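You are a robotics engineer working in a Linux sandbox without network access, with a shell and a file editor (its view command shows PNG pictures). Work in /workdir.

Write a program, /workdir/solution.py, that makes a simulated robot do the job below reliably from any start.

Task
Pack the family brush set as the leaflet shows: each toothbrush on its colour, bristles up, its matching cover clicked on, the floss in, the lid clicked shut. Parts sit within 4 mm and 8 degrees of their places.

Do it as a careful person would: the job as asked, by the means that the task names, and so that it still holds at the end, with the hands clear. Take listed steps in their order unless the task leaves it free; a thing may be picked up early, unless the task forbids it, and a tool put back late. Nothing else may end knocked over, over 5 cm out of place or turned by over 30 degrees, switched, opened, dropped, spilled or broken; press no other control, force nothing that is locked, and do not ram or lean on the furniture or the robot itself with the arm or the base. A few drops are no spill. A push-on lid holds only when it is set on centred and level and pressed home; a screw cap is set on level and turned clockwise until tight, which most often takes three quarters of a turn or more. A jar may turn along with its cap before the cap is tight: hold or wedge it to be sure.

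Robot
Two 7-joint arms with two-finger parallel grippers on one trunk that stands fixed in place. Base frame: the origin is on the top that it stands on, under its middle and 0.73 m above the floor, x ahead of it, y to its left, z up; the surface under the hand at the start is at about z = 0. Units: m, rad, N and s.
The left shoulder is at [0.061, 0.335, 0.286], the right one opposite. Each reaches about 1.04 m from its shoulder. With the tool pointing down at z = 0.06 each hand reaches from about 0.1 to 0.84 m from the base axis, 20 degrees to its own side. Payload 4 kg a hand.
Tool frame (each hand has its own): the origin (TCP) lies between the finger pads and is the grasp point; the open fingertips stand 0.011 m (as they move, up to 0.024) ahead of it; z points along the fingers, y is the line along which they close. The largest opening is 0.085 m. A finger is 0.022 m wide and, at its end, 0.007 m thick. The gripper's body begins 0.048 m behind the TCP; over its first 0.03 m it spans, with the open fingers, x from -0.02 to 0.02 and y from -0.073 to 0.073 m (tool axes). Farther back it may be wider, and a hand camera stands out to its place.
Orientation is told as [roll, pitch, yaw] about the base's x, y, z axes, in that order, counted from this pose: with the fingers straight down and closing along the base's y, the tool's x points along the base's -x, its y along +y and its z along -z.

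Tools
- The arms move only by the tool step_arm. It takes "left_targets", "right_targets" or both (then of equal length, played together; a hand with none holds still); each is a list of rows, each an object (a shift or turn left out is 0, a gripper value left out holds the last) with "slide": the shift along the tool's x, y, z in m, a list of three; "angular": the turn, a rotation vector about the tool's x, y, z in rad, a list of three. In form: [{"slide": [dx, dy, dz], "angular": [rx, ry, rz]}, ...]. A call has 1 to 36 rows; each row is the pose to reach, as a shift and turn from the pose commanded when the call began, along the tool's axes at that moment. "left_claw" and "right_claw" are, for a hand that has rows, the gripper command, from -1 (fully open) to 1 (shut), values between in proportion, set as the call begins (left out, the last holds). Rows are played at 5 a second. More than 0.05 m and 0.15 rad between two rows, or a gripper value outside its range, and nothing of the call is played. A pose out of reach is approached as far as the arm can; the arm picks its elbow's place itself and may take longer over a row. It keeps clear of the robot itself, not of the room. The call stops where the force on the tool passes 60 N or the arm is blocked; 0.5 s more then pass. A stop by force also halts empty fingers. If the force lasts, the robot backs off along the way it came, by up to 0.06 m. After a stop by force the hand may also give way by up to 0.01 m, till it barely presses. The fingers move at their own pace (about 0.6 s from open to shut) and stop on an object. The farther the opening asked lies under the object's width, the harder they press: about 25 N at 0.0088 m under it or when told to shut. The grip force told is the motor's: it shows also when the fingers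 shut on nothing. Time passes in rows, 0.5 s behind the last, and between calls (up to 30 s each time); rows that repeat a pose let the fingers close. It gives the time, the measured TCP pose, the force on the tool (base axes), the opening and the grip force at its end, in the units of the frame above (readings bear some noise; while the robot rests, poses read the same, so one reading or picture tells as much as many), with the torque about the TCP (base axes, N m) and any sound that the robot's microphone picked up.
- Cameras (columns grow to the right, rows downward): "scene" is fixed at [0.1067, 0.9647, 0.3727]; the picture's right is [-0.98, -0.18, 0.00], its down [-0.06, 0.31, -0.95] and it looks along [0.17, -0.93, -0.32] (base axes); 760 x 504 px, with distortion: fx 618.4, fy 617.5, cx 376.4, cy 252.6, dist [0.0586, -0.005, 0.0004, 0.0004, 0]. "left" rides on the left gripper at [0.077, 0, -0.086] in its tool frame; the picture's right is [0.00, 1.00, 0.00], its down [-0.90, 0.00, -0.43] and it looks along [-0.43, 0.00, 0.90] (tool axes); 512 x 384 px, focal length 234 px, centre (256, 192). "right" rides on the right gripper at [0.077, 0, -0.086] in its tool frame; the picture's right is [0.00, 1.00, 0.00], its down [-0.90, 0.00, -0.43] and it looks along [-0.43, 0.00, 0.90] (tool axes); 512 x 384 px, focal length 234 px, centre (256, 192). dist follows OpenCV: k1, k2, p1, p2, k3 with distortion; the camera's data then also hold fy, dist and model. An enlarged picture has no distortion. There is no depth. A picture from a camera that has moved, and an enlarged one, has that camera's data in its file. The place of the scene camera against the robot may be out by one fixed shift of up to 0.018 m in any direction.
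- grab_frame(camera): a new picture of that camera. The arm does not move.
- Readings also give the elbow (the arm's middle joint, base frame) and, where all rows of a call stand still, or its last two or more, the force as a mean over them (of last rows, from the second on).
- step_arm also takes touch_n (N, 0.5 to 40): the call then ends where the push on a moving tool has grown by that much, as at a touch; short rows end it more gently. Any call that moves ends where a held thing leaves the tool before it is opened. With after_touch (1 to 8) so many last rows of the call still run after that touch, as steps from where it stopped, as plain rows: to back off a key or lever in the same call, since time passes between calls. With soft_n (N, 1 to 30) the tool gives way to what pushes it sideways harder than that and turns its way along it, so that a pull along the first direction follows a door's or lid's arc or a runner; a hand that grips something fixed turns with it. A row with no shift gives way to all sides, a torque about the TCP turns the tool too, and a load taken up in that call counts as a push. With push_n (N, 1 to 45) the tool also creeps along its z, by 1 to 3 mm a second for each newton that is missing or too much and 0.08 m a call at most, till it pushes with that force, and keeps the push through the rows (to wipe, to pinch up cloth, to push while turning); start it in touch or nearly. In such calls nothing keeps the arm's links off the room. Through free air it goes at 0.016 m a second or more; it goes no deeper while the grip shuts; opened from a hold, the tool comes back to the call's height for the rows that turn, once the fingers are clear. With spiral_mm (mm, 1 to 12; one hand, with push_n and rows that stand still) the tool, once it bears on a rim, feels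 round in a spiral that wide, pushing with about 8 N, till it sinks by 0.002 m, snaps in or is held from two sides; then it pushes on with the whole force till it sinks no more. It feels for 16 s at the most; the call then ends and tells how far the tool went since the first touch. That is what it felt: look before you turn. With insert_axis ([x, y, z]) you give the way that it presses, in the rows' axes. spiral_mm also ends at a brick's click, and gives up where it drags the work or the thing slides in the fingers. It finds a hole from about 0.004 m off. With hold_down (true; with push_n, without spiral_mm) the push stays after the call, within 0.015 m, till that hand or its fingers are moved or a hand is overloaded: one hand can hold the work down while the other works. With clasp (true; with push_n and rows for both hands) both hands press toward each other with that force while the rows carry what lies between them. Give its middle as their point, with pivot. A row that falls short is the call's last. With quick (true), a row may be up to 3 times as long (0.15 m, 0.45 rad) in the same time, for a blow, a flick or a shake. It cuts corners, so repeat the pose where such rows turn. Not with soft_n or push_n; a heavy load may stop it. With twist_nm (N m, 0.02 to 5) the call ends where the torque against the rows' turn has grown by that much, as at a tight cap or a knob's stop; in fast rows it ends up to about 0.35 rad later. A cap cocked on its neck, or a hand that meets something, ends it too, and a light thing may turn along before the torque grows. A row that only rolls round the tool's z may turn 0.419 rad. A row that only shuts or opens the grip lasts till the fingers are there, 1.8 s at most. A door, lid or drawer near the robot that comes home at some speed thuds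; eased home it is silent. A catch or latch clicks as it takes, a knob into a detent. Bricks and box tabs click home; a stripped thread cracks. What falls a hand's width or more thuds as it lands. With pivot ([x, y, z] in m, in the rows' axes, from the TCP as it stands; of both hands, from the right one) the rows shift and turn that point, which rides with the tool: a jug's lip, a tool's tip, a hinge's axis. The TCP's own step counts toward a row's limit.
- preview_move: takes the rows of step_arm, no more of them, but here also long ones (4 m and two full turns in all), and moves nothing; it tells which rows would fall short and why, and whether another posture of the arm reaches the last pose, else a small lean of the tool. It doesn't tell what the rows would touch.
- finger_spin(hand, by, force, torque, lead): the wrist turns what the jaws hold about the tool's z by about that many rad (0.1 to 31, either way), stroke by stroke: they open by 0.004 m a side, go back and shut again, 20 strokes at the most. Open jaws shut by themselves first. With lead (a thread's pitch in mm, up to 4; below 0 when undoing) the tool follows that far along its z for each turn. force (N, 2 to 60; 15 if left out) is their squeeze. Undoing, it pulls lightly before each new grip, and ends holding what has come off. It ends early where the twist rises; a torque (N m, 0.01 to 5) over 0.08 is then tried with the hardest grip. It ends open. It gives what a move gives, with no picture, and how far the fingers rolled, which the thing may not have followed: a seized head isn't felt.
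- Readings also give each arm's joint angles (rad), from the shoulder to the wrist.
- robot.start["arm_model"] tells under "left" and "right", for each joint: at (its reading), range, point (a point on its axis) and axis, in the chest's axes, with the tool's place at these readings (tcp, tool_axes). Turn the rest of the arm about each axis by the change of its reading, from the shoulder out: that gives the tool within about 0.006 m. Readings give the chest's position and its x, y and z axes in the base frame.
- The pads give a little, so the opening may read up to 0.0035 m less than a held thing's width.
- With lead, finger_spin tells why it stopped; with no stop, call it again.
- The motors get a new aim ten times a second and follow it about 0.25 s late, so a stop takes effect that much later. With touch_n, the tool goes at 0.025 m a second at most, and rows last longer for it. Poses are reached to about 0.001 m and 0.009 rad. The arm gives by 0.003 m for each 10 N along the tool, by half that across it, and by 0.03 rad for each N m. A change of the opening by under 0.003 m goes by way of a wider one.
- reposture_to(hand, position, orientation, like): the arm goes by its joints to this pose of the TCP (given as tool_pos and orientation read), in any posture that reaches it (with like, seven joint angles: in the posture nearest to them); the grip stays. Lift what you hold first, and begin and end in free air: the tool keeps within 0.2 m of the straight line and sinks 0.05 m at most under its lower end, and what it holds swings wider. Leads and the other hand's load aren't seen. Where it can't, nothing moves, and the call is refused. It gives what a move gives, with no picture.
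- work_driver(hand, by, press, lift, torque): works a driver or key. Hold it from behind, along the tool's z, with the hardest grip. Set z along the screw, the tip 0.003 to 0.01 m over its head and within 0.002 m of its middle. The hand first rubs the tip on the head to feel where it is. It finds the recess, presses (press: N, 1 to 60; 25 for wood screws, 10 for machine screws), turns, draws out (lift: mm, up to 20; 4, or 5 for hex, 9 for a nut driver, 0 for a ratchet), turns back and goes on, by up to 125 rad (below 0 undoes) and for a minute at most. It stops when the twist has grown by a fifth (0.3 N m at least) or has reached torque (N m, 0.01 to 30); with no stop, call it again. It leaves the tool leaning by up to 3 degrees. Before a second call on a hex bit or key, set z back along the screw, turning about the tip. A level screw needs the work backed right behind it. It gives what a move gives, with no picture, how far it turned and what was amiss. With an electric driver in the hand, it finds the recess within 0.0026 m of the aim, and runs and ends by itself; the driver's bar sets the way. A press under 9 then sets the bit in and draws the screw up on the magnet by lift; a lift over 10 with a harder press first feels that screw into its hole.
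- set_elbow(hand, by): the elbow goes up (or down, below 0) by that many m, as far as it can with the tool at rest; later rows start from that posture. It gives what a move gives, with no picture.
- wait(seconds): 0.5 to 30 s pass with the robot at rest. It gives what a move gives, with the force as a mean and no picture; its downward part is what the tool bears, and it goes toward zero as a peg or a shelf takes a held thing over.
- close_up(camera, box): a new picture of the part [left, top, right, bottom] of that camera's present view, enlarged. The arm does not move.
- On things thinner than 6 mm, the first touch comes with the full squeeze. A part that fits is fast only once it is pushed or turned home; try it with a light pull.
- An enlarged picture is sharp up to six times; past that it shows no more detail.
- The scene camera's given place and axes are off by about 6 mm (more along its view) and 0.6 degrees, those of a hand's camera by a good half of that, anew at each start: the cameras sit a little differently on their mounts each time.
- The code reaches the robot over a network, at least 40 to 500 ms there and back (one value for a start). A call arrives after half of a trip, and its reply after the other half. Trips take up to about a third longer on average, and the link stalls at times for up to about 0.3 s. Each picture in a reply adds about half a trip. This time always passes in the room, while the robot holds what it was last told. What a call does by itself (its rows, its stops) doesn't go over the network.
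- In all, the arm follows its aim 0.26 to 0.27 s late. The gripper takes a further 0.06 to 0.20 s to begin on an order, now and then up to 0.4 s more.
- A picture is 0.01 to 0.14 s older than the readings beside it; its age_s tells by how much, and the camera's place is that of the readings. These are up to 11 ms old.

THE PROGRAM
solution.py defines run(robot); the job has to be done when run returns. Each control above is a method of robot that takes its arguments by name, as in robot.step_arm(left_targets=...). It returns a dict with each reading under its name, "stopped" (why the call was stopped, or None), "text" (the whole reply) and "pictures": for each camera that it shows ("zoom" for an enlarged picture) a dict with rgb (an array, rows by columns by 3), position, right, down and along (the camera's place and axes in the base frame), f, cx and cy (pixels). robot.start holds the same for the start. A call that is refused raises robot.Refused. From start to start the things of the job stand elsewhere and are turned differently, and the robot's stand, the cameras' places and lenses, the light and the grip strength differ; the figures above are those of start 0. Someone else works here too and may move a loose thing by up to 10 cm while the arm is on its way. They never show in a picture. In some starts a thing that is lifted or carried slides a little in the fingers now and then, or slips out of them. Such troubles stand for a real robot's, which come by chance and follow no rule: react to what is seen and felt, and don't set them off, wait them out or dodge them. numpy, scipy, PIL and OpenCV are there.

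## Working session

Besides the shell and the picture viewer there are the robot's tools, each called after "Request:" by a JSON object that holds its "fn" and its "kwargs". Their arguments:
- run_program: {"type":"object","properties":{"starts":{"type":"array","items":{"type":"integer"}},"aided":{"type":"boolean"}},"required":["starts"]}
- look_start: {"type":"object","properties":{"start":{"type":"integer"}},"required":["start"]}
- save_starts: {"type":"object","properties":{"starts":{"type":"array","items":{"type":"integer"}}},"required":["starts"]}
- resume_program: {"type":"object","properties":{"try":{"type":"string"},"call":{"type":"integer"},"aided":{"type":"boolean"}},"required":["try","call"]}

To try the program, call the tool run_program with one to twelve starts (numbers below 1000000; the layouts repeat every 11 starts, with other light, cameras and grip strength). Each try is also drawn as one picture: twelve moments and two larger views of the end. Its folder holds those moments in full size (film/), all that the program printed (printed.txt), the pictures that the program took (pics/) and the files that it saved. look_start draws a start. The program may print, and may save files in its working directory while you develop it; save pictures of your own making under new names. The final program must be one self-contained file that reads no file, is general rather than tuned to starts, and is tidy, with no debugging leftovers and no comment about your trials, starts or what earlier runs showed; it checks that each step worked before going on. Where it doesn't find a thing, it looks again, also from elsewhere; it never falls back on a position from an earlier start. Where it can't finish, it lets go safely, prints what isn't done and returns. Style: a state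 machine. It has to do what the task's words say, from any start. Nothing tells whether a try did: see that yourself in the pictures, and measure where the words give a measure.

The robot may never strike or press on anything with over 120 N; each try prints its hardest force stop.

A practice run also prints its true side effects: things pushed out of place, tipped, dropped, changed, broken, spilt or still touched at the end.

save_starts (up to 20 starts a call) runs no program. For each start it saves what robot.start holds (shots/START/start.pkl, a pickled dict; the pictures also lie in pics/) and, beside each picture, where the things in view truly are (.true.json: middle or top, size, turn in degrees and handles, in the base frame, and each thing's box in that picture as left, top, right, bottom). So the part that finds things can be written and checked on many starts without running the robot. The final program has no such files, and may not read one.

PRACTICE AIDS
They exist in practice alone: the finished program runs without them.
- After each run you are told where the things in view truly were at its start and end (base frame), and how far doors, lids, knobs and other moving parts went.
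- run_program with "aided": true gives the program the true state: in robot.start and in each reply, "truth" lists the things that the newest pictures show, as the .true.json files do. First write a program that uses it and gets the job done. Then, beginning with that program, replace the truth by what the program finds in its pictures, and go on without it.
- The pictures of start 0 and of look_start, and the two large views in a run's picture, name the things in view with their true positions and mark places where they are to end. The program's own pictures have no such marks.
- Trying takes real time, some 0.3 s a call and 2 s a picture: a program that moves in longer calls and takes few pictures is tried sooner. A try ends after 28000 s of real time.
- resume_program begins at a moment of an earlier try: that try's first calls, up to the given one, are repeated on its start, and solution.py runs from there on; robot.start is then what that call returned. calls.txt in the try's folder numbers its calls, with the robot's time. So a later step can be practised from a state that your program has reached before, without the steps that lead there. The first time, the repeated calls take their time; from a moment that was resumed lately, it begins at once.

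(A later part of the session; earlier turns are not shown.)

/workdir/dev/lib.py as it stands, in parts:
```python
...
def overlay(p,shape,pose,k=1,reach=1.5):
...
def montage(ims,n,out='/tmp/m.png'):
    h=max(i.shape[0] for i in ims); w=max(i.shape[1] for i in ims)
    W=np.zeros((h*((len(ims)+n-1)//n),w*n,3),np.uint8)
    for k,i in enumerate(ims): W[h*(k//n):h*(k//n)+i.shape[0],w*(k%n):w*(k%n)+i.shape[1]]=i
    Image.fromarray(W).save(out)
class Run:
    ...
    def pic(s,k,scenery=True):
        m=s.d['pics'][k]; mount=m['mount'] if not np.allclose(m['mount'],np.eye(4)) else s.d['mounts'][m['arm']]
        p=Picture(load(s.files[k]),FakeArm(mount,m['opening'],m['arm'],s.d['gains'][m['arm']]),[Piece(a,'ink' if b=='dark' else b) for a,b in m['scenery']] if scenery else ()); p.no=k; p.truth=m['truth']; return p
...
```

```bash
cd /workdir && cat src/40_job.py dev/hooks.py dev/lib.py dev/show.sh build dev/ed.py
```

```text
# ------------------------------------------------------------------------------------------------------ the job

MOST_ATTEMPTS, MOST_SETBACKS = 8, 40
WIDTH_TOLERANCE = 0.0025
TOUCH = 4.0


class State(enum.Enum):
    SURVEY = "find the case and the leaflet"
    CALIBRATE = "calibrate the hands' cameras on the case"
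    CHOOSE = "choose what to do next"
    SEARCH = "find a part and measure how it lies"
    PICK = "take it"
    SET_ASIDE = "set it down, to take it anew"
    SEAT = "put it in its place and press it home"
    VERIFY = "check the case and all that is in it"
    RECOVER = "let go and get clear after a setback"
    FINISH = "park the arms and report"
    DONE = "done"


class Job:
    """The state machine: each state is a method that checks its own result and returns the next state."""

    def __init__(self, robot):
        self.cell = Cell(robot)
        self.overview, self.sweeps, self.setbacks = [], itertools.count(), 0
        self.part = self.plan = self.source = None
        self.held = None        # the part's pose in the tool's frame, while it is in the hand
        self.calibrated, self.verified = set(), True

    def run(self):
        state = State.SURVEY
        while state is not State.DONE:
            try:
                state = getattr(self, state.name.lower())()
            except Setback as setback:
                print(f"Could not {state.value}{f' ({self.part.name})' if self.part else ''}: {setback}")
                self.setbacks += 1
                state = State.RECOVER if self.setbacks < MOST_SETBACKS else State.FINISH

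    def survey(self):
        cell, number = self.cell, next(self.sweeps)
        if number > 5 and not cell.parts:
            return State.FINISH
        self.overview = cell.sweep(number)
        score, case, colours = max(map(find_case, self.overview), key=lambda found: found[0])
        if score < 0.35:
            raise Setback("the case is not in sight")
        for arm in cell.arms:
            arm.case = case
        cell.case_shape, cell.leaflet = case_shape(colours), find_leaflet(self.overview, case)
        cell.parts = cell.parts if self.calibrated else packing_list(colours)
        self.calibrated = set()
        return State.CALIBRATE

    def calibrate(self):
        cell = self.cell
        for arm in sorted(cell.arms, key=lambda arm: arm is not cell.arm):
            cell.calibrate(arm)
            self.calibrated.add(arm)
        cell.leaflet = find_leaflet(self.overview, cell.arm.case)
        return State.CHOOSE

    def choose(self):
        """Every part is located before any is moved, so that the hands can keep clear of them all."""
        if len(self.calibrated) < len(self.cell.arms):
            return State.SURVEY
        if not self.verified:
            return State.VERIFY
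        unpacked = [part for part in self.cell.parts if not part.packed]
        if not unpacked or unpacked[0].attempts >= MOST_ATTEMPTS:
            return State.FINISH
        unseen = [part for part in unpacked if part.pose is None and (part is unpacked[0] or not part.missing)]
        self.part = self.part if self.part in unseen else (unseen + unpacked)[0]
        return State.SEARCH if unseen else State.PICK

    def wide_looks(self, part):
        """Ever wider looks for the part: the pictures at hand, a view from over where it was, new sweeps of the table."""
        if part.hint is None:
            yield self.overview
        else:
            yield list(self.cell.views(part.hint[:3, 3] * (1, 1, 0), 0.3, PART_VIEWS[1:]))
        for _ in SWEEPS:
            self.overview = self.cell.sweep(next(self.sweeps))
            yield self.overview

    def search(self):
        cell, part, tried = self.cell, self.part, []
        pose = None if part.hint is None else cell.examine(part, part.hint[:3, 3], [part.hint])
        looks = self.wide_looks(part)
        while pose is None and (pictures := next(looks, None)) is not None:
            for blob in cell.candidates(part, pictures)[:4]:
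                if pose is None and all(np.linalg.norm(blob.middle - spot) > 0.02 for spot in tried):
                    tried.append(blob.middle)
                    pose = cell.examine(part, blob.middle)
        part.missing = pose is None
        if part.missing:
            part.attempts += 3
            raise Setback("it is nowhere to be seen")
        cell.note(part, pose)
        return State.CHOOSE

    def make_plan(self):
        """The best of the planner's plans that the arm's own preview agrees with."""
        refused = set()
        for plan in itertools.islice(Planner(self.cell, self.part).plans(), 300):
            arm, start, end = plan.arm, self.part.pose @ plan.grip.tool, plan.target @ plan.grip.tool
            if (arm, plan.grip) not in refused:
                self.cell.use(arm)
                way_in = [raised(start, 0.1), start @ shift(z=-HOVER), start, raised(start, 0.03)]
                if not arm.reaches(arm.way(way_in)):
                    refused.add((arm, plan.grip))
                elif arm.reaches(arm.way([*way_in, raised(end, 0.03), end])):
                    return plan
        self.part.lose(self.part.pose)
        raise Setback("no grip reaches it")

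    def pick(self):
        cell, part = self.cell, self.part
        part.attempts += 1
        plan = self.plan = self.make_plan()
        arm, pose = plan.arm, part.pose
        cell.travel(arm, pose @ plan.grip.tool @ shift(z=-HOVER), plan.opening)
        part.lose(pose)
        picture = arm.picture(cell.scenery(), apply(pose, part.outline * 1.3))
        seen = fit([picture], part.shape, pose, SLIDING, axes=shift(*pose[:3, 3]))
        if seen.share < 0.6 or gap(seen.pose, pose)[0] > 0.005:
            raise Setback("it is no longer where it was")
        tool = seen.pose @ plan.grip.tool
        for back in (0.028, 0.02):
            arm.move(tool @ shift(z=-back))
        if arm.feel(tool, 2 * TOUCH, 0.003):
            raise Setback("the fingers met something")
        arm.set_fingers(0.0)
        if abs(arm.opening - plan.grip.width) > WIDTH_TOLERANCE:
            raise Setback(f"the fingers closed to {arm.opening / MM:.1f} mm")
        error = inverse(arm.pose) @ tool
        self.held = placed(turn(rotation_vector(error) * Y), error[:3, 3] * (1, 0, 1)) @ inverse(plan.grip.tool)
        self.source, part.clicked = seen.pose, False
        arm.move(raised(arm.pose, 0.016), stride=0.005)
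        return State.SEAT if plan.seats else State.SET_ASIDE

    def carry(self, pose):
        """Brings the held part to the pose, and checks that it is still in the hand."""
        arm = self.plan.arm
        self.cell.travel(arm, pose @ inverse(self.held), load=apply(self.held, self.part.kind.points))
        if abs(arm.opening - self.plan.grip.width) > WIDTH_TOLERANCE:
            raise Setback("it has slipped")

    def let_go(self):
        """Opens the fingers a little and draws them back."""
        arm = self.cell.arm
        if self.held is not None:
            self.part.lose(arm.pose @ self.held)
            self.held = None
        arm.set_fingers(min(arm.opening + RELEASE, WIDE_OPEN))
        if arm.pose[2, 3] < 0.12:
            arm.move(arm.pose @ shift(z=-0.025), stride=0.006)

    def set_aside(self):
        arm, target = self.plan.arm, self.plan.target
        self.source = self.source if target is not self.source else None
        self.carry(raised(target, 0.02))
        if arm.feel(target @ inverse(self.held), TOUCH, 0.002):
            arm.ease()
        self.let_go()
        return State.CHOOSE

    def look_in_hand(self):
        """Measures how the part sits in the fingers."""
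        arm, part = self.plan.arm, self.part
        picture = arm.picture(self.cell.scenery(), apply(arm.pose @ self.held, part.outline * 1.3))
        pads, expected = picture.tool @ shift(z=self.held[2, 3]), picture.tool @ self.held
        seen = fit([picture], part.shape, expected, HELD, NARROW_SEARCH, pads)
        slid = max((fit([picture], part.shape, pads @ turn(pitch * Y) @ inverse(pads) @ expected, SLID, axes=pads)
                    for pitch in (0, -0.15, 0.15)), key=lambda each: each.merit)
        if slid.share > seen.share + 0.06 or gap(seen.pose, expected)[0] > 0.0015:
            seen = slid
        if seen.share < 0.6:
            raise Setback("it cannot be made out in the hand")
        self.held = inverse(picture.tool) @ seen.pose

    def look_at_brush(self):
        """Measures where the brush lies that the held cover goes on."""
        arm, brush = self.plan.arm, self.part.brush
        pose = self.cell.seat(self.part, arm) @ inverse(COVER_ON_BRUSH)
        in_hand = [piece.at(arm.pose @ self.held) for piece in self.part.shape]
        picture = arm.picture(self.cell.scenery(brush) + in_hand, apply(pose, corners((-100, -20), (-20, 20), (0,))))
        seen = fit([picture], brush.shape, pose, SLIDING * (1, 1, 1, 1, 1, 0.01), NARROW_SEARCH)
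        if seen.share < 0.6:
            self.verified = False
            raise Setback("its brush is not where it was")
        brush.pose = seen.pose

    def seat(self):
        cell, part, arm, kind = self.cell, self.part, self.plan.arm, self.part.kind
        back = -0.025 * (self.plan.target @ self.plan.grip.tool)[:3, 0] * (1, 1, 0) * (kind is COVER)
        self.carry(shift(*back + 0.03 * Z) @ self.plan.target)
        if kind is COVER:
            self.look_at_brush()
        self.look_in_hand()
        seat = min(part.ways_round(cell.seat(part, arm)), key=lambda pose: gap(pose, self.plan.target)[1])
        goal = seat @ inverse(self.held)
        if not cell.relief().fits(goal, self.plan.grip.width - 0.002, spare=0):
            raise Setback("it has slid too far in the fingers")
        arm.move(raised(goal, 0.028), raised(goal, kind.entry + 0.008), stride=0.01)
        for height in (0.005, 0.002):
            arm.move(raised(goal, kind.entry + height))
        clicks, self.verified, self.source = cell.link.clicks, False, None
        arm.feel(raised(goal, 0.0005), TOUCH, 0.0015)
        arm.press(kind.force, goal[2, 3] - 0.004, clicks)
        arm.ease()
        part.clicked = kind.clicks and cell.link.clicks > clicks
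        if part.clicked and part.brush:
            # The brush lies loosely in its lane and now goes with the cover, so both can be centred.
            arm.steer(shift(*((arm.case @ part.seat)[:2, 3] - (arm.pose @ self.held)[:2, 3])) @ arm.pose)
            part.brush.pose = arm.case @ part.brush.seat
        self.let_go()
        part.pose = part.hint
        return State.VERIFY

    def verify(self):
        """Checks the case and the parts in it from three sides; any part in doubt is then looked at closely."""
        cell, lid = self.cell, self.cell.parts[-1]
        self.verified = True
        if self.part is lid and lid.pose is not None:
            lid.lose(lid.pose)
            return State.CHOOSE
        case = cell.arm.case
        subject = apply(case, corners((-92, 92), (-106, 106), (FLOOR, 35)))
        pictures = list(cell.views(subject.mean(0), 0.24, CASE_VIEWS, subject))
        seen = fit(pictures, cell.case_shape, cell.arm.case, SLIDING)
        if seen.share < 0.6 or gap(seen.pose, cell.arm.case)[0] > 0.0015:
            self.calibrated.discard(cell.arm)
            raise Setback("the case is not where it was")
        for part in cell.parts[::-1]:
            if part.packed or part is self.part and part.pose is not None:
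                for picture in pictures:
                    picture.allow_for(cell.scenery(part))
                seen = best_fit(pictures, part.shape, [part.pose], NEARLY_LEVEL)
                cell.note(part, seen.pose)
                if seen.share < GOOD_FIT or not part.packed:
                    part.lose(seen.pose)
        return State.CHOOSE

    def recover(self):
        """A part that is still in the hand goes back to where it came from, or else is lowered where it is."""
        arm = self.cell.arm
        if self.held is not None:
            self.verified = self.verified and not self.plan.seats
            if arm.opening > 0.004 and self.source is not None:
                self.plan, self.held = replace(self.plan, target=self.source), inverse(self.plan.grip.tool)
                return State.SET_ASIDE
            if arm.opening > 0.004:
                with contextlib.suppress(Setback):
                    arm.feel(raised(arm.pose, 0.02 - arm.pose[2, 3]), TOUCH, 0.002)
                    arm.ease()
        if arm is not None:
            with contextlib.suppress(Setback):
                self.let_go()
        return State.CHOOSE

    def finish(self):
        if self.held is not None:
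            self.source = None
            self.recover()
        for arm in sorted(self.cell.arms, key=lambda arm: arm is not self.cell.arm):
            try:
                self.cell.park(arm)
            except Setback as setback:
                print(f"Could not park the {arm.name} arm: {setback}")
        missing = [part.name for part in self.cell.parts if not part.packed] if self.cell.parts else ["the whole set"]
        print(f"Not packed: {', '.join(missing)}." if missing else "The set is packed and the lid has clicked shut.")
        return State.DONE


def run(robot):
    Job(robot).run()


# ---- development hooks
import pickle, time, traceback, sys
np.set_printoptions(linewidth=200,suppress=True,precision=1)
import builtins; _out=open('debug.txt','w')
def dbg(*a): builtins.print(*a,file=_out,flush=True)
def print(*a): dbg('!!',*a); builtins.print(*a)
LOG=[]; PICS=[]; T0=time.time()
def pp(P): return f"{P[:3,3]*1e3} yaw {np.degrees(heading(P)):.1f} tilt {np.degrees(tilt(P)):.1f}"
def pd(A,B):
    D=inverse(A)@B; return f"{D[:3,3]*1e3} rot {np.degrees(rotation_vector(D))}"
_call=Link.ask; NCALL=[0]; LINK=[None]; TRUTH={}; VERB=[False]
def call(self,control,**a):
    LINK[0]=self; NCALL[0]+=1
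    try: r=_call(self,control,**a)
    except Setback as e: dbg('      REFUSED',e); raise
    if control=='preview_move' and 'fall short' in r['text']: dbg('      preview',NCALL[0],list(a),r['text'][r['text'].find('('):][:120].replace('\n',' '))
    for t in r.get('truth') or []: TRUTH[t['name']]=t
    if VERB[0] and control=='step_arm':
        n=JOB[0].cell.arm.name
        dbg('      step',NCALL[0],np.array(r[n+'_tool_pos'])*1e3,'F',np.array(r[n+'_wrist_force']),'w',round(r[n+'_grip_width']*1e3,1),(r['stopped'] or '')[:30],r.get('heard') or '')
    elif r.get('heard'): dbg('      heard',r['heard'],'t',r.get('clock'))
    return r
Link.ask=call
_pl=Arm.play
def play(self,rows,opening=None,**o):
    a=self.pose
    try: return _pl(self,rows,opening,**o)
    except Setback as e:
        dbg('      SHORT',e,'from',pp(a),'to',pp(rows[-1]),'at',pp(self.pose),len(rows),'rows q',np.round(self.reading('joint angles'),2).tolist()); raise
Arm.play=play
def verbose(cls,name):
    f=getattr(cls,name)
    def g(self,*a,**k):
        old=VERB[0]; VERB[0]=True
        if name in('feel','steer'): dbg('      step',name,(a[0]@inverse(self.bias))[:3,3]*1e3)
        try: return f(self,*a,**k)
        finally: VERB[0]=old
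    setattr(cls,name,g)
for _n in ('feel','press','ease','set_fingers','steer'): verbose(Arm,_n)
_pi=Picture.__init__
def pinit(self,shot,arm,scenery=()):
    self.no=len(PICS)
    PICS.append(dict(arm=arm.name,opening=arm.opening,mount=arm.mount,gains=arm.gains,scenery=[(p.points,p.tint) for p in scenery],truth=arm.link.reply.get('truth')))
    _pi(self,shot,arm,scenery)
Picture.__init__=pinit
def truth(name):
    name=name.replace('covered ',''); t=TRUTH.get({'floss':'floss dispenser','lid':'brush case lid'}.get(name,name.replace('brush','toothbrush').replace('cover','head cover')))
    return f"TRUE {np.array(t['centre'])*1e3} yaw {t['yaw']} tilt {t['tilt']}" if t else ''
def owner(shape): return next((p.name for p in JOB[0].cell.parts if p.shape is shape),'case')
_bf=best_fit
def best_fit(pictures,shape,guesses,spread=FREE):
    f=_bf(pictures,shape,guesses,spread); n=owner(shape); who=sys._getframe(1).f_code.co_name
    part=next(p for p in JOB[0].cell.parts if p.name==n)
    rel=min((w for w in part.ways_round(JOB[0].cell.arm.case@part.seat)),key=lambda w:gap(w,f.pose)[1])
    where=('seat'+pd(rel,f.pose)) if gap(rel,f.pose)[0]<.015 else pp(f.pose)
    if who!='verify' or part is JOB[0].part or f.share<.75 or gap(rel,f.pose)[0]>.002: dbg(f'   {who} {n} pics {[p.no for p in pictures]} {where} share {f.share:.2f}/{f.sought}',truth(n))
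    LOG.append(dict(what=who,pics=[p.no for p in pictures],name=n,guesses=guesses,pose=f.pose,share=f.share))
    return f
_fit=fit
def fit(pictures,shape,guess,spread=FREE,reaches=WIDE_SEARCH+NARROW_SEARCH,axes=None):
    f=_fit(pictures,shape,guess,spread,reaches,axes); fr=sys._getframe(1); who=fr.f_code.co_name
    if who=='<genexpr>': who=fr.f_back.f_code.co_name
    if who in('pick','look_in_hand','look_at_brush','verify','recheck'):
        n=owner(shape); ref=pictures[0].tool@JOB[0].held if who=='look_in_hand' else guess
        if who!='look_in_hand' and (n!='case' or f.share<.8): dbg(f'   {who} {n} pics {[p.no for p in pictures]} {pd(ref,f.pose)} share {f.share:.2f}/{f.sought}',truth(n)+f' bias {pictures[0].arm.bias[:3,3]*1e3}' if who=='pick' else '')
        LOG.append(dict(what=who,pics=[p.no for p in pictures],name=n,guesses=[guess],axes=axes,spread=spread,pose=f.pose,share=f.share))
    return f
_cal=calibrate
def calibrate(pictures,shape,case):
    m,c,s=_cal(pictures,shape,case); dbg('  calibrated',pictures[0].arm.name,len(pictures),m[:3,3]*1e3,rotation_vector(m)*1e3,pp(c),round(s,3)); return m,c,s
JOB=[None]
def staged(name):
    f=getattr(Job,name)
    def g(self):
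        JOB[0]=self
        if name!='choose': dbg(name.upper(),self.part.name if self.part else '',f"call {NCALL[0]} t {self.cell.link.reply['clock']:.0f}")
        return f(self)
    setattr(Job,name,g)
for _s in State:
    if hasattr(Job,_s.name.lower()): staged(_s.name.lower())
_mp=Job.make_plan
def make_plan(self):
    t=time.time(); n=NCALL[0]; plan=_mp(self); g=plan.grip.tool
    dbg('   plan',plan.arm.name,f'cost {plan.cost:.1f} grip',g[:3,3]*1e3,'z',np.round(g[:3,2],2).tolist(),'x',np.round(g[:3,0],2).tolist(),f'w {plan.grip.width*1e3:.0f} open {plan.opening*1e3:.0f}','SEAT' if plan.seats else 'aside '+pp(plan.target),f'({NCALL[0]-n} calls)'); return plan
Job.make_plan=make_plan
_lh=Job.look_in_hand
def look_in_hand(self):
    a=self.held
    try: _lh(self)
    finally: dbg('   in hand: chosen',pd(a,self.held),[f"{l['share']:.2f}" for l in LOG[-4:]],'slid',pd(self.plan.arm.pose@a,max(LOG[-3:],key=lambda l:l['share'])['pose']),'pic',len(PICS)-1,'bias',self.plan.arm.bias[:3,3]*1e3)
Job.look_in_hand=look_in_hand
_uw=Cell.unwind
def unwind(self,arm):
    q=arm.reading('joint angles'); t=self.link.reply['clock']; _uw(self,arm); dbg('   unwind',arm.name,q,arm.reading('joint angles'),round(self.link.reply['clock']-t))
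Cell.unwind=unwind
def save(cell):
    pickle.dump(dict(log=LOG,pics=PICS,mounts={a.name:a.mount for a in cell.arms},gains={a.name:a.gains for a in cell.arms},cases={a.name:a.case for a in cell.arms},
      leaflet=None if cell.leaflet is None else cell.leaflet[::4,::4]),open('log.pkl','wb'))
    dbg('calls',NCALL[0],'pics',len(PICS),'clock',cell.link.reply['clock'],'real',round(time.time()-T0))
def run(robot):
    job=Job(robot)
    try: job.run()
    except Exception: dbg(traceback.format_exc()); raise
    finally: save(job.cell)
import glob,json,pickle,time,sys
from PIL import Image
for _f in sorted(glob.glob('/workdir/src/[1-4]*.py')): exec(compile(open(_f).read(),_f,'exec'))
np.set_printoptions(linewidth=200,suppress=True,precision=2)
class FakeArm:
    def __init__(s,mount=None,opening=.085,name='x',gains=np.ones(3)): s.gains=gains; s.mount=np.eye(4) if mount is None else mount; s.opening=opening; s.name=name
def load(f):
    z=json.load(open(f.replace('.png','.json'))); z={k:(np.array(v) if isinstance(v,list) else v) for k,v in z.items()}
    z['rgb']=np.array(Image.open(f).convert('RGB')); return z
def mnt(m): return nudged(np.eye(4),np.array(m)*1e-3)
def pp(P): return f"{P[:3,3]*1e3} yaw {np.degrees(heading(P)):.1f} tilt {np.degrees(tilt(P)):.1f}"
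def overlay(p,shape,pose,k=1,reach=1.5):
    im=cv2.resize(np.clip(p.rgb,0,255).astype(np.uint8),None,fx=k,fy=k,interpolation=cv2.INTER_CUBIC)
    m=cv2.resize((p.tops>=1).astype(np.uint8),None,fx=k,fy=k,interpolation=0)
    cv2.drawContours(im,cv2.findContours(m,cv2.RETR_LIST,1)[0],-1,(255,255,0),1)
    if shape is None: return im
    e=Edges(p,shape,pose,reach*MM); pts,n,t=p.outline(shape,pose,max(1.2*MM/e.pixel,3))
    f=lambda q: tuple(np.round((q+.5)*k-.5).astype(int).tolist())
    for q in p.project(apply(pose,pts)): cv2.circle(im,f(q),1,(255,0,0),-1)
    for q,r in zip(p.project(apply(pose,e.points)),e.misses(pose)): cv2.circle(im,f(q),1,(0,255,255) if abs(r)<.7*MM else (255,255,0),-1)
    return im
def montage(ims,n,out='/tmp/m.png'):
    h=max(i.shape[0] for i in ims); w=max(i.shape[1] for i in ims)
    W=np.zeros((h*((len(ims)+n-1)//n),w*n,3),np.uint8)
    for k,i in enumerate(ims): W[h*(k//n):h*(k//n)+i.shape[0],w*(k%n):w*(k%n)+i.shape[1]]=i
    Image.fromarray(W).save(out)
class Run:
    def __init__(s,n,st=''):
        s.dir=glob.glob(f'/workdir/runs/{n:03d}_start{st if st!="" else "*"}')[0]; s.d=pickle.load(open(s.dir+'/log.pkl','rb'))
        s.files=[f for f in sorted(glob.glob(s.dir+'/pics/*.png'),key=lambda f:int(f.split('/')[-1].split('_')[0])) if '/000_' not in f]
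        s.log=s.d['log']
    def pic(s,k,scenery=True):
        m=s.d['pics'][k]; mount=m['mount'] if not np.allclose(m['mount'],np.eye(4)) else s.d['mounts'][m['arm']]
        p=Picture(load(s.files[k]),FakeArm(mount,m['opening'],m['arm'],s.d['gains'][m['arm']]),[Piece(a,'ink' if b=='dark' else b) for a,b in m['scenery']] if scenery else ()); p.no=k; p.truth=m['truth']; return p
PARTS={p.name:p for p in packing_list(COLOURS)}
PAINT=dict(orange=(255,128,0),green=(0,255,0),pink=(255,0,200),blue=(0,80,255),white=(255,255,255),maroon=(130,0,0),dark=(0,60,60),ink=(0,255,255))
def labels(p,tints=('maroon','white','orange','green','pink','blue')):
    im=(p.rgb.mean(2,keepdims=True)*np.ones(3)*.35).astype(np.uint8)
    for t in tints: im[p.likeness(t)>.5]=PAINT[t]
    return im
#!/bin/bash
# show.sh run start [from-regex] [lines]
sed -n "/${3:-^PICK}/,\$p" /workdir/runs/$(printf %03d $1)_start$2/debug.txt | grep -v "  step" | cut -c1-${W:-190} | head -${4:-200}
#!/bin/sh
cd /workdir; if [ "$1" = final ]; then cat src/* > solution.py; else cat src/* dev/hooks.py > solution.py; fi; python -m pyflakes solution.py 2>/dev/null; python -m py_compile solution.py
def edit(f,*pairs):
    f='/workdir/'+f; s=open(f).read()
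    for a,b in pairs:
        if isinstance(a,tuple):
            i=s.index(a[0]); j=s.index(a[1],i) if a[1] else len(s); s=s[:i]+b+s[j:]
        else:
            assert a in s,(f,a); s=s.replace(a,b)
    open(f,'w').write(s)
```

```bash
cd /workdir && ls runs/ runs/017_start1 && dev/show.sh 17 1 '^PICK' 140
```

```text
runs/:
002_start0
003_start0
004_start0
005_start0
006_start0
007_start0
008_start0
009_start0
010_start0
011_start0
012_start0
013_start0
014_start0
014_start1
014_start3
014_start7
015_start0
015_start1
015_start3
015_start7
016_start0
016_start1
016_start3
016_start7
017_start0
017_start1
017_start3
017_start6

runs/017_start1:
calls.txt
debug.txt
film
film.png
log.pkl
pics
printed.txt
solution.py
PICK orange brush call 229 t 269
   plan left cost 1.5 grip [ 1.4  0.  17.4] z [0.15, 0.0, -0.99] x [-0.99, 0.0, -0.15] w 12 open 28 SEAT (5 calls)
   unwind left [-0.112, 0.094, 1.157, 1.77, -0.093, 1.332, 0.159] [-1.096, 0.073, 0.052, 1.742, -0.003, 1.33, 0.019] 5
   pick orange brush pics [56] [-0.4 -0.   0. ] rot [-0.  0.  0.] share 0.91/288 TRUE [315. 429.  26.] yaw -90.0 tilt 0 bias [ 1.  -0.6  0. ]
SEAT orange brush call 245 t 295
   in hand: chosen [-0.   0.1 -0.1] rot [ 0.   0.1 -0. ] ['0.84', '0.84', '0.85', '0.84'] slid [-0.   0.  -0.4] rot [ 0.   0.3 -0.1] pic 57 bias [ 0.7 -0.2 -0. ]
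VERIFY orange brush call 258 t 311
   verify orange brush pics [58, 59, 60] seat[-0.4  0.3 -0.2] rot [0.  0.  0.1] share 0.85/342 TRUE [248. 170.  26.] yaw -90.0 tilt 0
PICK green brush call 269 t 321
   plan right cost 1.7 grip [-2.1  0.  18.2] z [0.3, -0.0, -0.96] x [0.96, -0.0, 0.3] w 12 open 28 SEAT (5 calls)
   pick green brush pics [61] [ 1.4  0.2 -0. ] rot [-0. -0.  0.] share 0.87/231 TRUE [215. 429.  26.] yaw -90.0 tilt 0 bias [ 0.9  1.1 -0.3]
SEAT green brush call 282 t 343
   in hand: chosen [ 0.1 -0.1  0. ] rot [ 0.   0.  -0.1] ['0.89', '0.93', '0.91', '0.93'] slid [ 2.9 -0.1 -0.3] rot [ 0.   2.9 -0.2] pic 62 bias [-0.3  0.1  0.6]
VERIFY green brush call 297 t 362
   verify green brush pics [63, 64, 65] seat[ 1.3  0.5 -0.1] rot [ 0.  -0.  -0.1] share 0.80/347 TRUE [278. 171.  26.] yaw -90.0 tilt 0
PICK pink brush call 307 t 368
   plan left cost 0.3 grip [ 5.  0. 16.] z [0.0, 0.0, -1.0] x [-1.0, 0.0, 0.0] w 12 open 28 SEAT (4 calls)
   pick pink brush pics [66] [0.1 0.2 0. ] rot [-0.   0.   0.1] share 0.88/269 TRUE [365. 429.  26.] yaw -90.0 tilt 0 bias [ 0.9 -0.3 -0.1]
SEAT pink brush call 319 t 389
   in hand: chosen [ 0.4  0.1 -0. ] rot [-0.   0.   0.1] ['0.87', '0.88', '0.88', '0.87'] slid [0.4 0.1 0. ] rot [-0.   0.1  0.1] pic 67 bias [ 0.9 -0.4  0.1]
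VERIFY pink brush call 331 t 404
   verify pink brush pics [68, 69, 70] seat[-0.4 -0.3  0.8] rot [ 0.  -0.  -0.2] share 0.79/384 TRUE [308. 169.  26.] yaw -90.0 tilt 0
   verify green brush pics [68, 69, 70] seat[1.3 0.1 0.5] rot [ 0.  -0.  -0.2] share 0.73/376 TRUE [278. 171.  26.] yaw -90.0 tilt 0
PICK blue brush call 341 t 410
   plan left cost 1.1 grip [12.1  0.  18.2] z [-0.3, 0.0, -0.96] x [-0.96, 0.0, 0.3] w 12 open 28 SEAT (2 calls)
   pick blue brush pics [71] [-0.   0.1 -0. ] rot [-0.   0.   0.1] share 0.92/248 TRUE [265. 429.  26.] yaw -90.0 tilt 0 bias [ 1.1 -0.7  0.3]
SEAT blue brush call 351 t 422
   in hand: chosen [ 0.3 -0.  -0.1] rot [-0.   0.  -0.1] ['0.78', '0.77', '0.78', '0.78'] slid [ 0.7 -0.  -0.1] rot [-0.   0.9 -0.1] pic 72 bias [ 0.4 -0.4  0.3]
VERIFY blue brush call 364 t 438
   verify blue brush pics [73, 74, 75] seat[-0.3 -0.8  0.3] rot [ 0.   0.  -0.3] share 0.75/366 TRUE [339. 170.  26.] yaw -90.0 tilt 0
PICK orange cover call 374 t 445
   plan left cost 0.0 grip [ 0.   0.  23.3] z [0.0, 0.0, -1.0] x [-1.0, 0.0, 0.0] w 19 open 35 SEAT (2 calls)
   pick orange cover pics [76] [ 0.2  0.2 -0. ] rot [0. 0. 0.] share 0.98/109 TRUE [428. 422.  17.] yaw 103.0 tilt 0 bias [-1.4  0.4 -0.3]
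SEAT orange cover call 385 t 462
   look_at_brush orange brush pics [77] [-0.2  0.2  0. ] rot [-0. -0.  0.] share 0.95/147 
   in hand: chosen [0.1 0.  0. ] rot [ 0. -1. -0.] ['0.92', '0.92', '0.98', '0.96'] slid [0.1 0.  0. ] rot [ 0. -1. -0.] pic 78 bias [ 0.5 -0.6  0.6]
VERIFY orange cover call 404 t 488
   unwind left [-0.04, 0.204, -0.724, 2.227, -0.044, 0.801, 1.798] [-1.112, 0.07, 0.04, 1.745, -0.007, 1.323, 0.023] 9
   verify orange cover pics [79, 80, 81] seat[-0.7  0.  -0.3] rot [ 0.  -0.  -0.7] share 0.83/124 TRUE [248.  93.  28.] yaw -91.0 tilt 0
   verify pink brush pics [79, 80, 81] seat[-0.5  0.3  0.4] rot [ 0.  -0.  -0.3] share 0.75/378 TRUE [308. 169.  26.] yaw -90.0 tilt 0
PICK green cover call 419 t 514
   plan left cost 1.3 grip [ 8.7 -0.  27. ] z [-0.2, 0.0, -0.98] x [0.98, -0.0, -0.2] w 19 open 29 SEAT (2 calls)
   pick green cover pics [82] [-0.3  0.1 -0. ] rot [0.  0.  0.1] share 0.90/108 TRUE [281. 304.  17.] yaw -176.0 tilt 0 bias [ 0.2  1.1 -0.1]
SEAT green cover call 429 t 527
   look_at_brush green brush pics [83] [0.  0.1 0. ] rot [-0.  0.  0.] share 0.93/172 
   in hand: chosen [-0.1  0.   0. ] rot [0. 0. 0.] ['0.94', '0.94', '0.94', '0.94'] slid [-0.1  0.   0. ] rot [-0.   0.1  0. ] pic 84 bias [ 0.7 -0.7 -0.3]
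VERIFY green cover call 445 t 547
   verify green cover pics [85, 86, 87] seat[ 0.4 -0.1 -0. ] rot [-0.   0.  -0.6] share 0.97/120 TRUE [278.  93.  28.] yaw 89.0 tilt 0
PICK pink cover call 456 t 556
   plan left cost 1.3 grip [11.  -0.  25.5] z [-0.3, 0.0, -0.96] x [0.96, -0.0, -0.3] w 19 open 35 SEAT (2 calls)
   pick pink cover pics [88] [-0. -0.  0.] rot [0. 0. 0.] share 0.95/108 TRUE [455. 171.  15.] yaw 133.0 tilt 28 bias [-1.3 -0.1 -0. ]
SEAT pink cover call 467 t 574
   look_at_brush pink brush pics [89] [-0.4 -0.   0. ] rot [-0.   0.   0.1] share 0.93/177 
   in hand: chosen [-0. -0.  0.] rot [-0.  0.  0.] ['0.91', '0.91', '0.91', '0.91'] slid [-0.4 -0.  -0.2] rot [0.  0.5 0. ] pic 90 bias [ 0.7 -0.8 -0.2]
VERIFY pink cover call 487 t 602
   unwind left [-0.058, 0.215, -0.738, 2.232, -0.033, 0.789, 1.789] [-1.115, 0.073, 0.033, 1.74, -0.003, 1.33, 0.019] 9
   verify pink cover pics [91, 92, 93] seat[-0.3 -1.2  0.3] rot [-0.   0.  -0.1] share 0.70/135 TRUE [307.  93.  28.] yaw -90.0 tilt 0
   verify blue brush pics [91, 92, 93] seat[-0.5  0.1  0.2] rot [ 0.   0.  -0.5] share 0.75/358 TRUE [338. 170.  26.] yaw -91.0 tilt 0
   verify covered green brush pics [91, 92, 93] seat[-0.7  0.1  2.6] rot [ 0.  -0.  -0.4] share 0.63/337 TRUE [277. 169.  28.] yaw -90.0 tilt 32
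SEARCH covered green brush call 501 t 624
   examine covered green brush pics [94, 95, 96] seat[-0.7  1.   1.9] rot [-34.5   0.   -0.1] share 0.91/376 TRUE [277. 169.  28.] yaw -90.0 tilt 32
PICK covered green brush call 511 t 631
!! Could not take it (covered green brush): no grip reaches it
RECOVER covered green brush call 511 t 631
SEARCH covered green brush call 512 t 633
   examine covered green brush pics [97, 98, 99] seat[-0.9  1.1  2. ] rot [-37.2  -0.   -0.2] share 0.87/343 TRUE [277. 169.  28.] yaw -90.0 tilt 32
PICK covered green brush call 522 t 639
!! Could not take it (covered green brush): no grip reaches it
RECOVER covered green brush call 522 t 639
SEARCH covered green brush call 523 t 641
   examine covered green brush pics [100, 101, 102] seat[-0.9  1.1  2.1] rot [-36.4  -0.1  -0.2] share 0.87/346 TRUE [277. 169.  28.] yaw -90.0 tilt 32
PICK covered green brush call 533 t 646
!! Could not take it (covered green brush): no grip reaches it
RECOVER covered green brush call 533 t 646
SEARCH covered green brush call 534 t 648
   examine covered green brush pics [103, 104, 105] seat[-0.9  1.1  1.6] rot [-38.5  -0.2  -0.2] share 0.85/344 TRUE [277. 169.  28.] yaw -90.0 tilt 32
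PICK covered green brush call 544 t 654
!! Could not take it (covered green brush): no grip reaches it
RECOVER covered green brush call 544 t 654
SEARCH covered green brush call 545 t 656
   examine covered green brush pics [106, 107, 108] seat[-0.8  1.1  2.6] rot [-40.4  -0.2  -0.2] share 0.82/354 TRUE [277. 169.  28.] yaw -90.0 tilt 32
PICK covered green brush call 555 t 661
!! Could not take it (covered green brush): no grip reaches it
RECOVER covered green brush call 555 t 661
SEARCH covered green brush call 556 t 664
   examine covered green brush pics [109, 110, 111] seat[-0.9  1.2  2. ] rot [-38.6  -0.1  -0.2] share 0.86/344 TRUE [277. 169.  28.] yaw -90.0 tilt 32
PICK covered green brush call 566 t 669
!! Could not take it (covered green brush): no grip reaches it
RECOVER covered green brush call 566 t 669
SEARCH covered green brush call 567 t 672
   examine covered green brush pics [112, 113, 114] seat[-0.9  1.   2.3] rot [-37.4  -0.1  -0.2] share 0.86/340 TRUE [277. 169.  28.] yaw -90.0 tilt 32
PICK covered green brush call 577 t 677
!! Could not take it (covered green brush): no grip reaches it
RECOVER covered green brush call 577 t 677
FINISH covered green brush call 578 t 680
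!! Not packed: covered green brush, blue cover, floss, lid.
calls 583 pics 115 clock 687.8 real 898
```

```bash
cd /workdir && sed -n '/^PICK green cover/,/^SEARCH covered green/p' runs/017_start1/debug.txt | cut -c1-170
```

```text
PICK green cover call 419 t 514
   plan left cost 1.3 grip [ 8.7 -0.  27. ] z [-0.2, 0.0, -0.98] x [0.98, -0.0, -0.2] w 19 open 29 SEAT (2 calls)
   pick green cover pics [82] [-0.3  0.1 -0. ] rot [0.  0.  0.1] share 0.90/108 TRUE [281. 304.  17.] yaw -176.0 tilt 0 bias [ 0.2  1.1 -0.1]
      step feel [289.6 304.6  42.9]
      step 427 [290.2 305.2  42.9] F [-0.1  0.7  0.2] w 29.1  
      step 428 [290.3 305.2  42.8] F [ 0.6  1.  -0.5] w 18.6  
SEAT green cover call 429 t 527
   look_at_brush green brush pics [83] [0.  0.1 0. ] rot [-0.  0.  0.] share 0.93/172 
   in hand: chosen [-0.1  0.   0. ] rot [0. 0. 0.] ['0.94', '0.94', '0.94', '0.94'] slid [-0.1  0.   0. ] rot [-0.   0.1  0. ] pic 84 bias [ 0.7 -0.7 -0.3]
      step feel [277.6  84.4  54.8]
      step 437 [277.6  84.1  55.3] F [-0.4 -0.4  1.8] w 18.6  
      step 438 [277.8  84.4  55.1] F [-0.4 -0.4  5.5] w 18.6  
      step 439 [278.1  84.5  55.1] F [ 0.2 -0.8  5.4] w 18.6  
      step 440 [278.2  84.2  53.9] F [-0.7 -0.1  8.1] w 18.6  snap
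      step 441 [278.   84.4  54.1] F [ 0.7 -0.9  3.5] w 18.6  
      step steer [277.8  83.3  54.1]
      step 442 [277.9  83.8  54. ] F [-0.8  1.6  3.4] w 18.6  
      step 443 [277.9  83.6  53.9] F [0.3 1.1 2.9] w 18.6  
      step 444 [278.2  83.5  53.2] F [-0.5 -0.5  1.1] w 22.3  
VERIFY green cover call 445 t 547
   verify green cover pics [85, 86, 87] seat[ 0.4 -0.1 -0. ] rot [-0.   0.  -0.6] share 0.97/120 TRUE [278.  93.  28.] yaw 89.0 tilt 0
PICK pink cover call 456 t 556
   plan left cost 1.3 grip [11.  -0.  25.5] z [-0.3, 0.0, -0.96] x [0.96, -0.0, -0.3] w 19 open 35 SEAT (2 calls)
   pick pink cover pics [88] [-0. -0.  0.] rot [0. 0. 0.] share 0.95/108 TRUE [455. 171.  15.] yaw 133.0 tilt 28 bias [-1.3 -0.1 -0. ]
      step feel [459.4 178.3  41.2]
      step 465 [459.1 178.1  41. ] F [ 0.4  0.7 -0.1] w 35.2  
      step 466 [459.1 178.3  41. ] F [0.3 0.1 0.9] w 18.9  
SEAT pink cover call 467 t 574
   look_at_brush pink brush pics [89] [-0.4 -0.   0. ] rot [-0.   0.   0.1] share 0.93/177 
   in hand: chosen [-0. -0.  0.] rot [-0.  0.  0.] ['0.91', '0.91', '0.91', '0.91'] slid [-0.4 -0.  -0.2] rot [0.  0.5 0. ] pic 90 bias [ 0.7 -0.8 -0.2]
      step feel [307.1  80.7  53.2]
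      step 476 [306.4  81.2  54. ] F [ 0.1 -0.5  2.8] w 18.9  
      step 477 [306.4  81.   53.8] F [0.7 0.2 2.5] w 18.9  
      step 478 [306.6  80.8  53.6] F [-0.4  0.5  5.6] w 18.9  
      step 479 [306.8  80.5  53.2] F [-1.1  0.7  6.9] w 18.9  
      step 480 [307.1  80.1  53. ] F [-0.2  0.5 11.2] w 18.9  
      step 481 [307.4  79.6  52.3] F [-0.5 -0.3 11.5] w 18.9  snap
      step 482 [307.3  79.7  52.5] F [ 0.  -0.3  2.8] w 18.9  
      step steer [307.8  81.6  52.5]
      step 483 [307.4  81.9  52.6] F [-0.5 -1.4  3.3] w 18.9  
      step 484 [307.9  82.3  52.6] F [-0.3 -0.2  2.1] w 18.9  
      step 485 [307.9  82.3  52.6] F [0.2 0.4 3.3] w 18.9  
      step 486 [308.   82.1  52.2] F [-0.2 -1.3  2.6] w 23.3  
VERIFY pink cover call 487 t 602
   unwind left [-0.058, 0.215, -0.738, 2.232, -0.033, 0.789, 1.789] [-1.115, 0.073, 0.033, 1.74, -0.003, 1.33, 0.019] 9
   verify pink cover pics [91, 92, 93] seat[-0.3 -1.2  0.3] rot [-0.   0.  -0.1] share 0.70/135 TRUE [307.  93.  28.] yaw -90.0 tilt 0
   verify blue brush pics [91, 92, 93] seat[-0.5  0.1  0.2] rot [ 0.   0.  -0.5] share 0.75/358 TRUE [338. 170.  26.] yaw -91.0 tilt 0
   verify covered green brush pics [91, 92, 93] seat[-0.7  0.1  2.6] rot [ 0.  -0.  -0.4] share 0.63/337 TRUE [277. 169.  28.] yaw -90.0 tilt 32
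SEARCH covered green brush call 501 t 624
```

View /workdir/runs/017_start1/film.png

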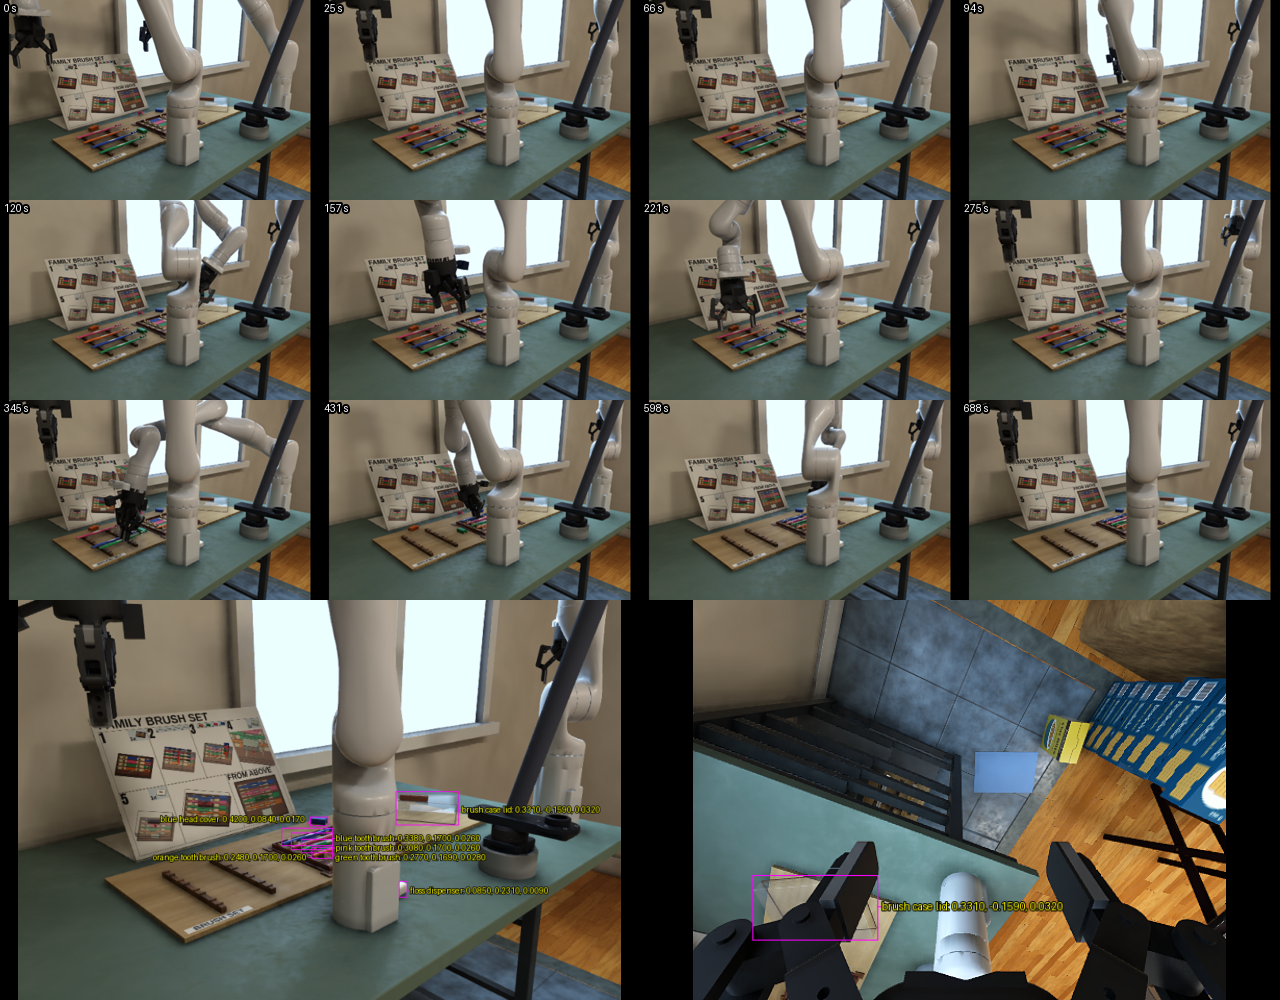

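```bash
cd /workdir && cat > /tmp/a.py <<'E'
from lib import *
r=Run(17,1)
ims=[]
for k in (85,89,90,91,92,93):
    p=r.pic(k); ims.append(overlay(p,None,None))
montage(ims,3)
E
./py /tmp/a.py
```

```text
(no output)
```

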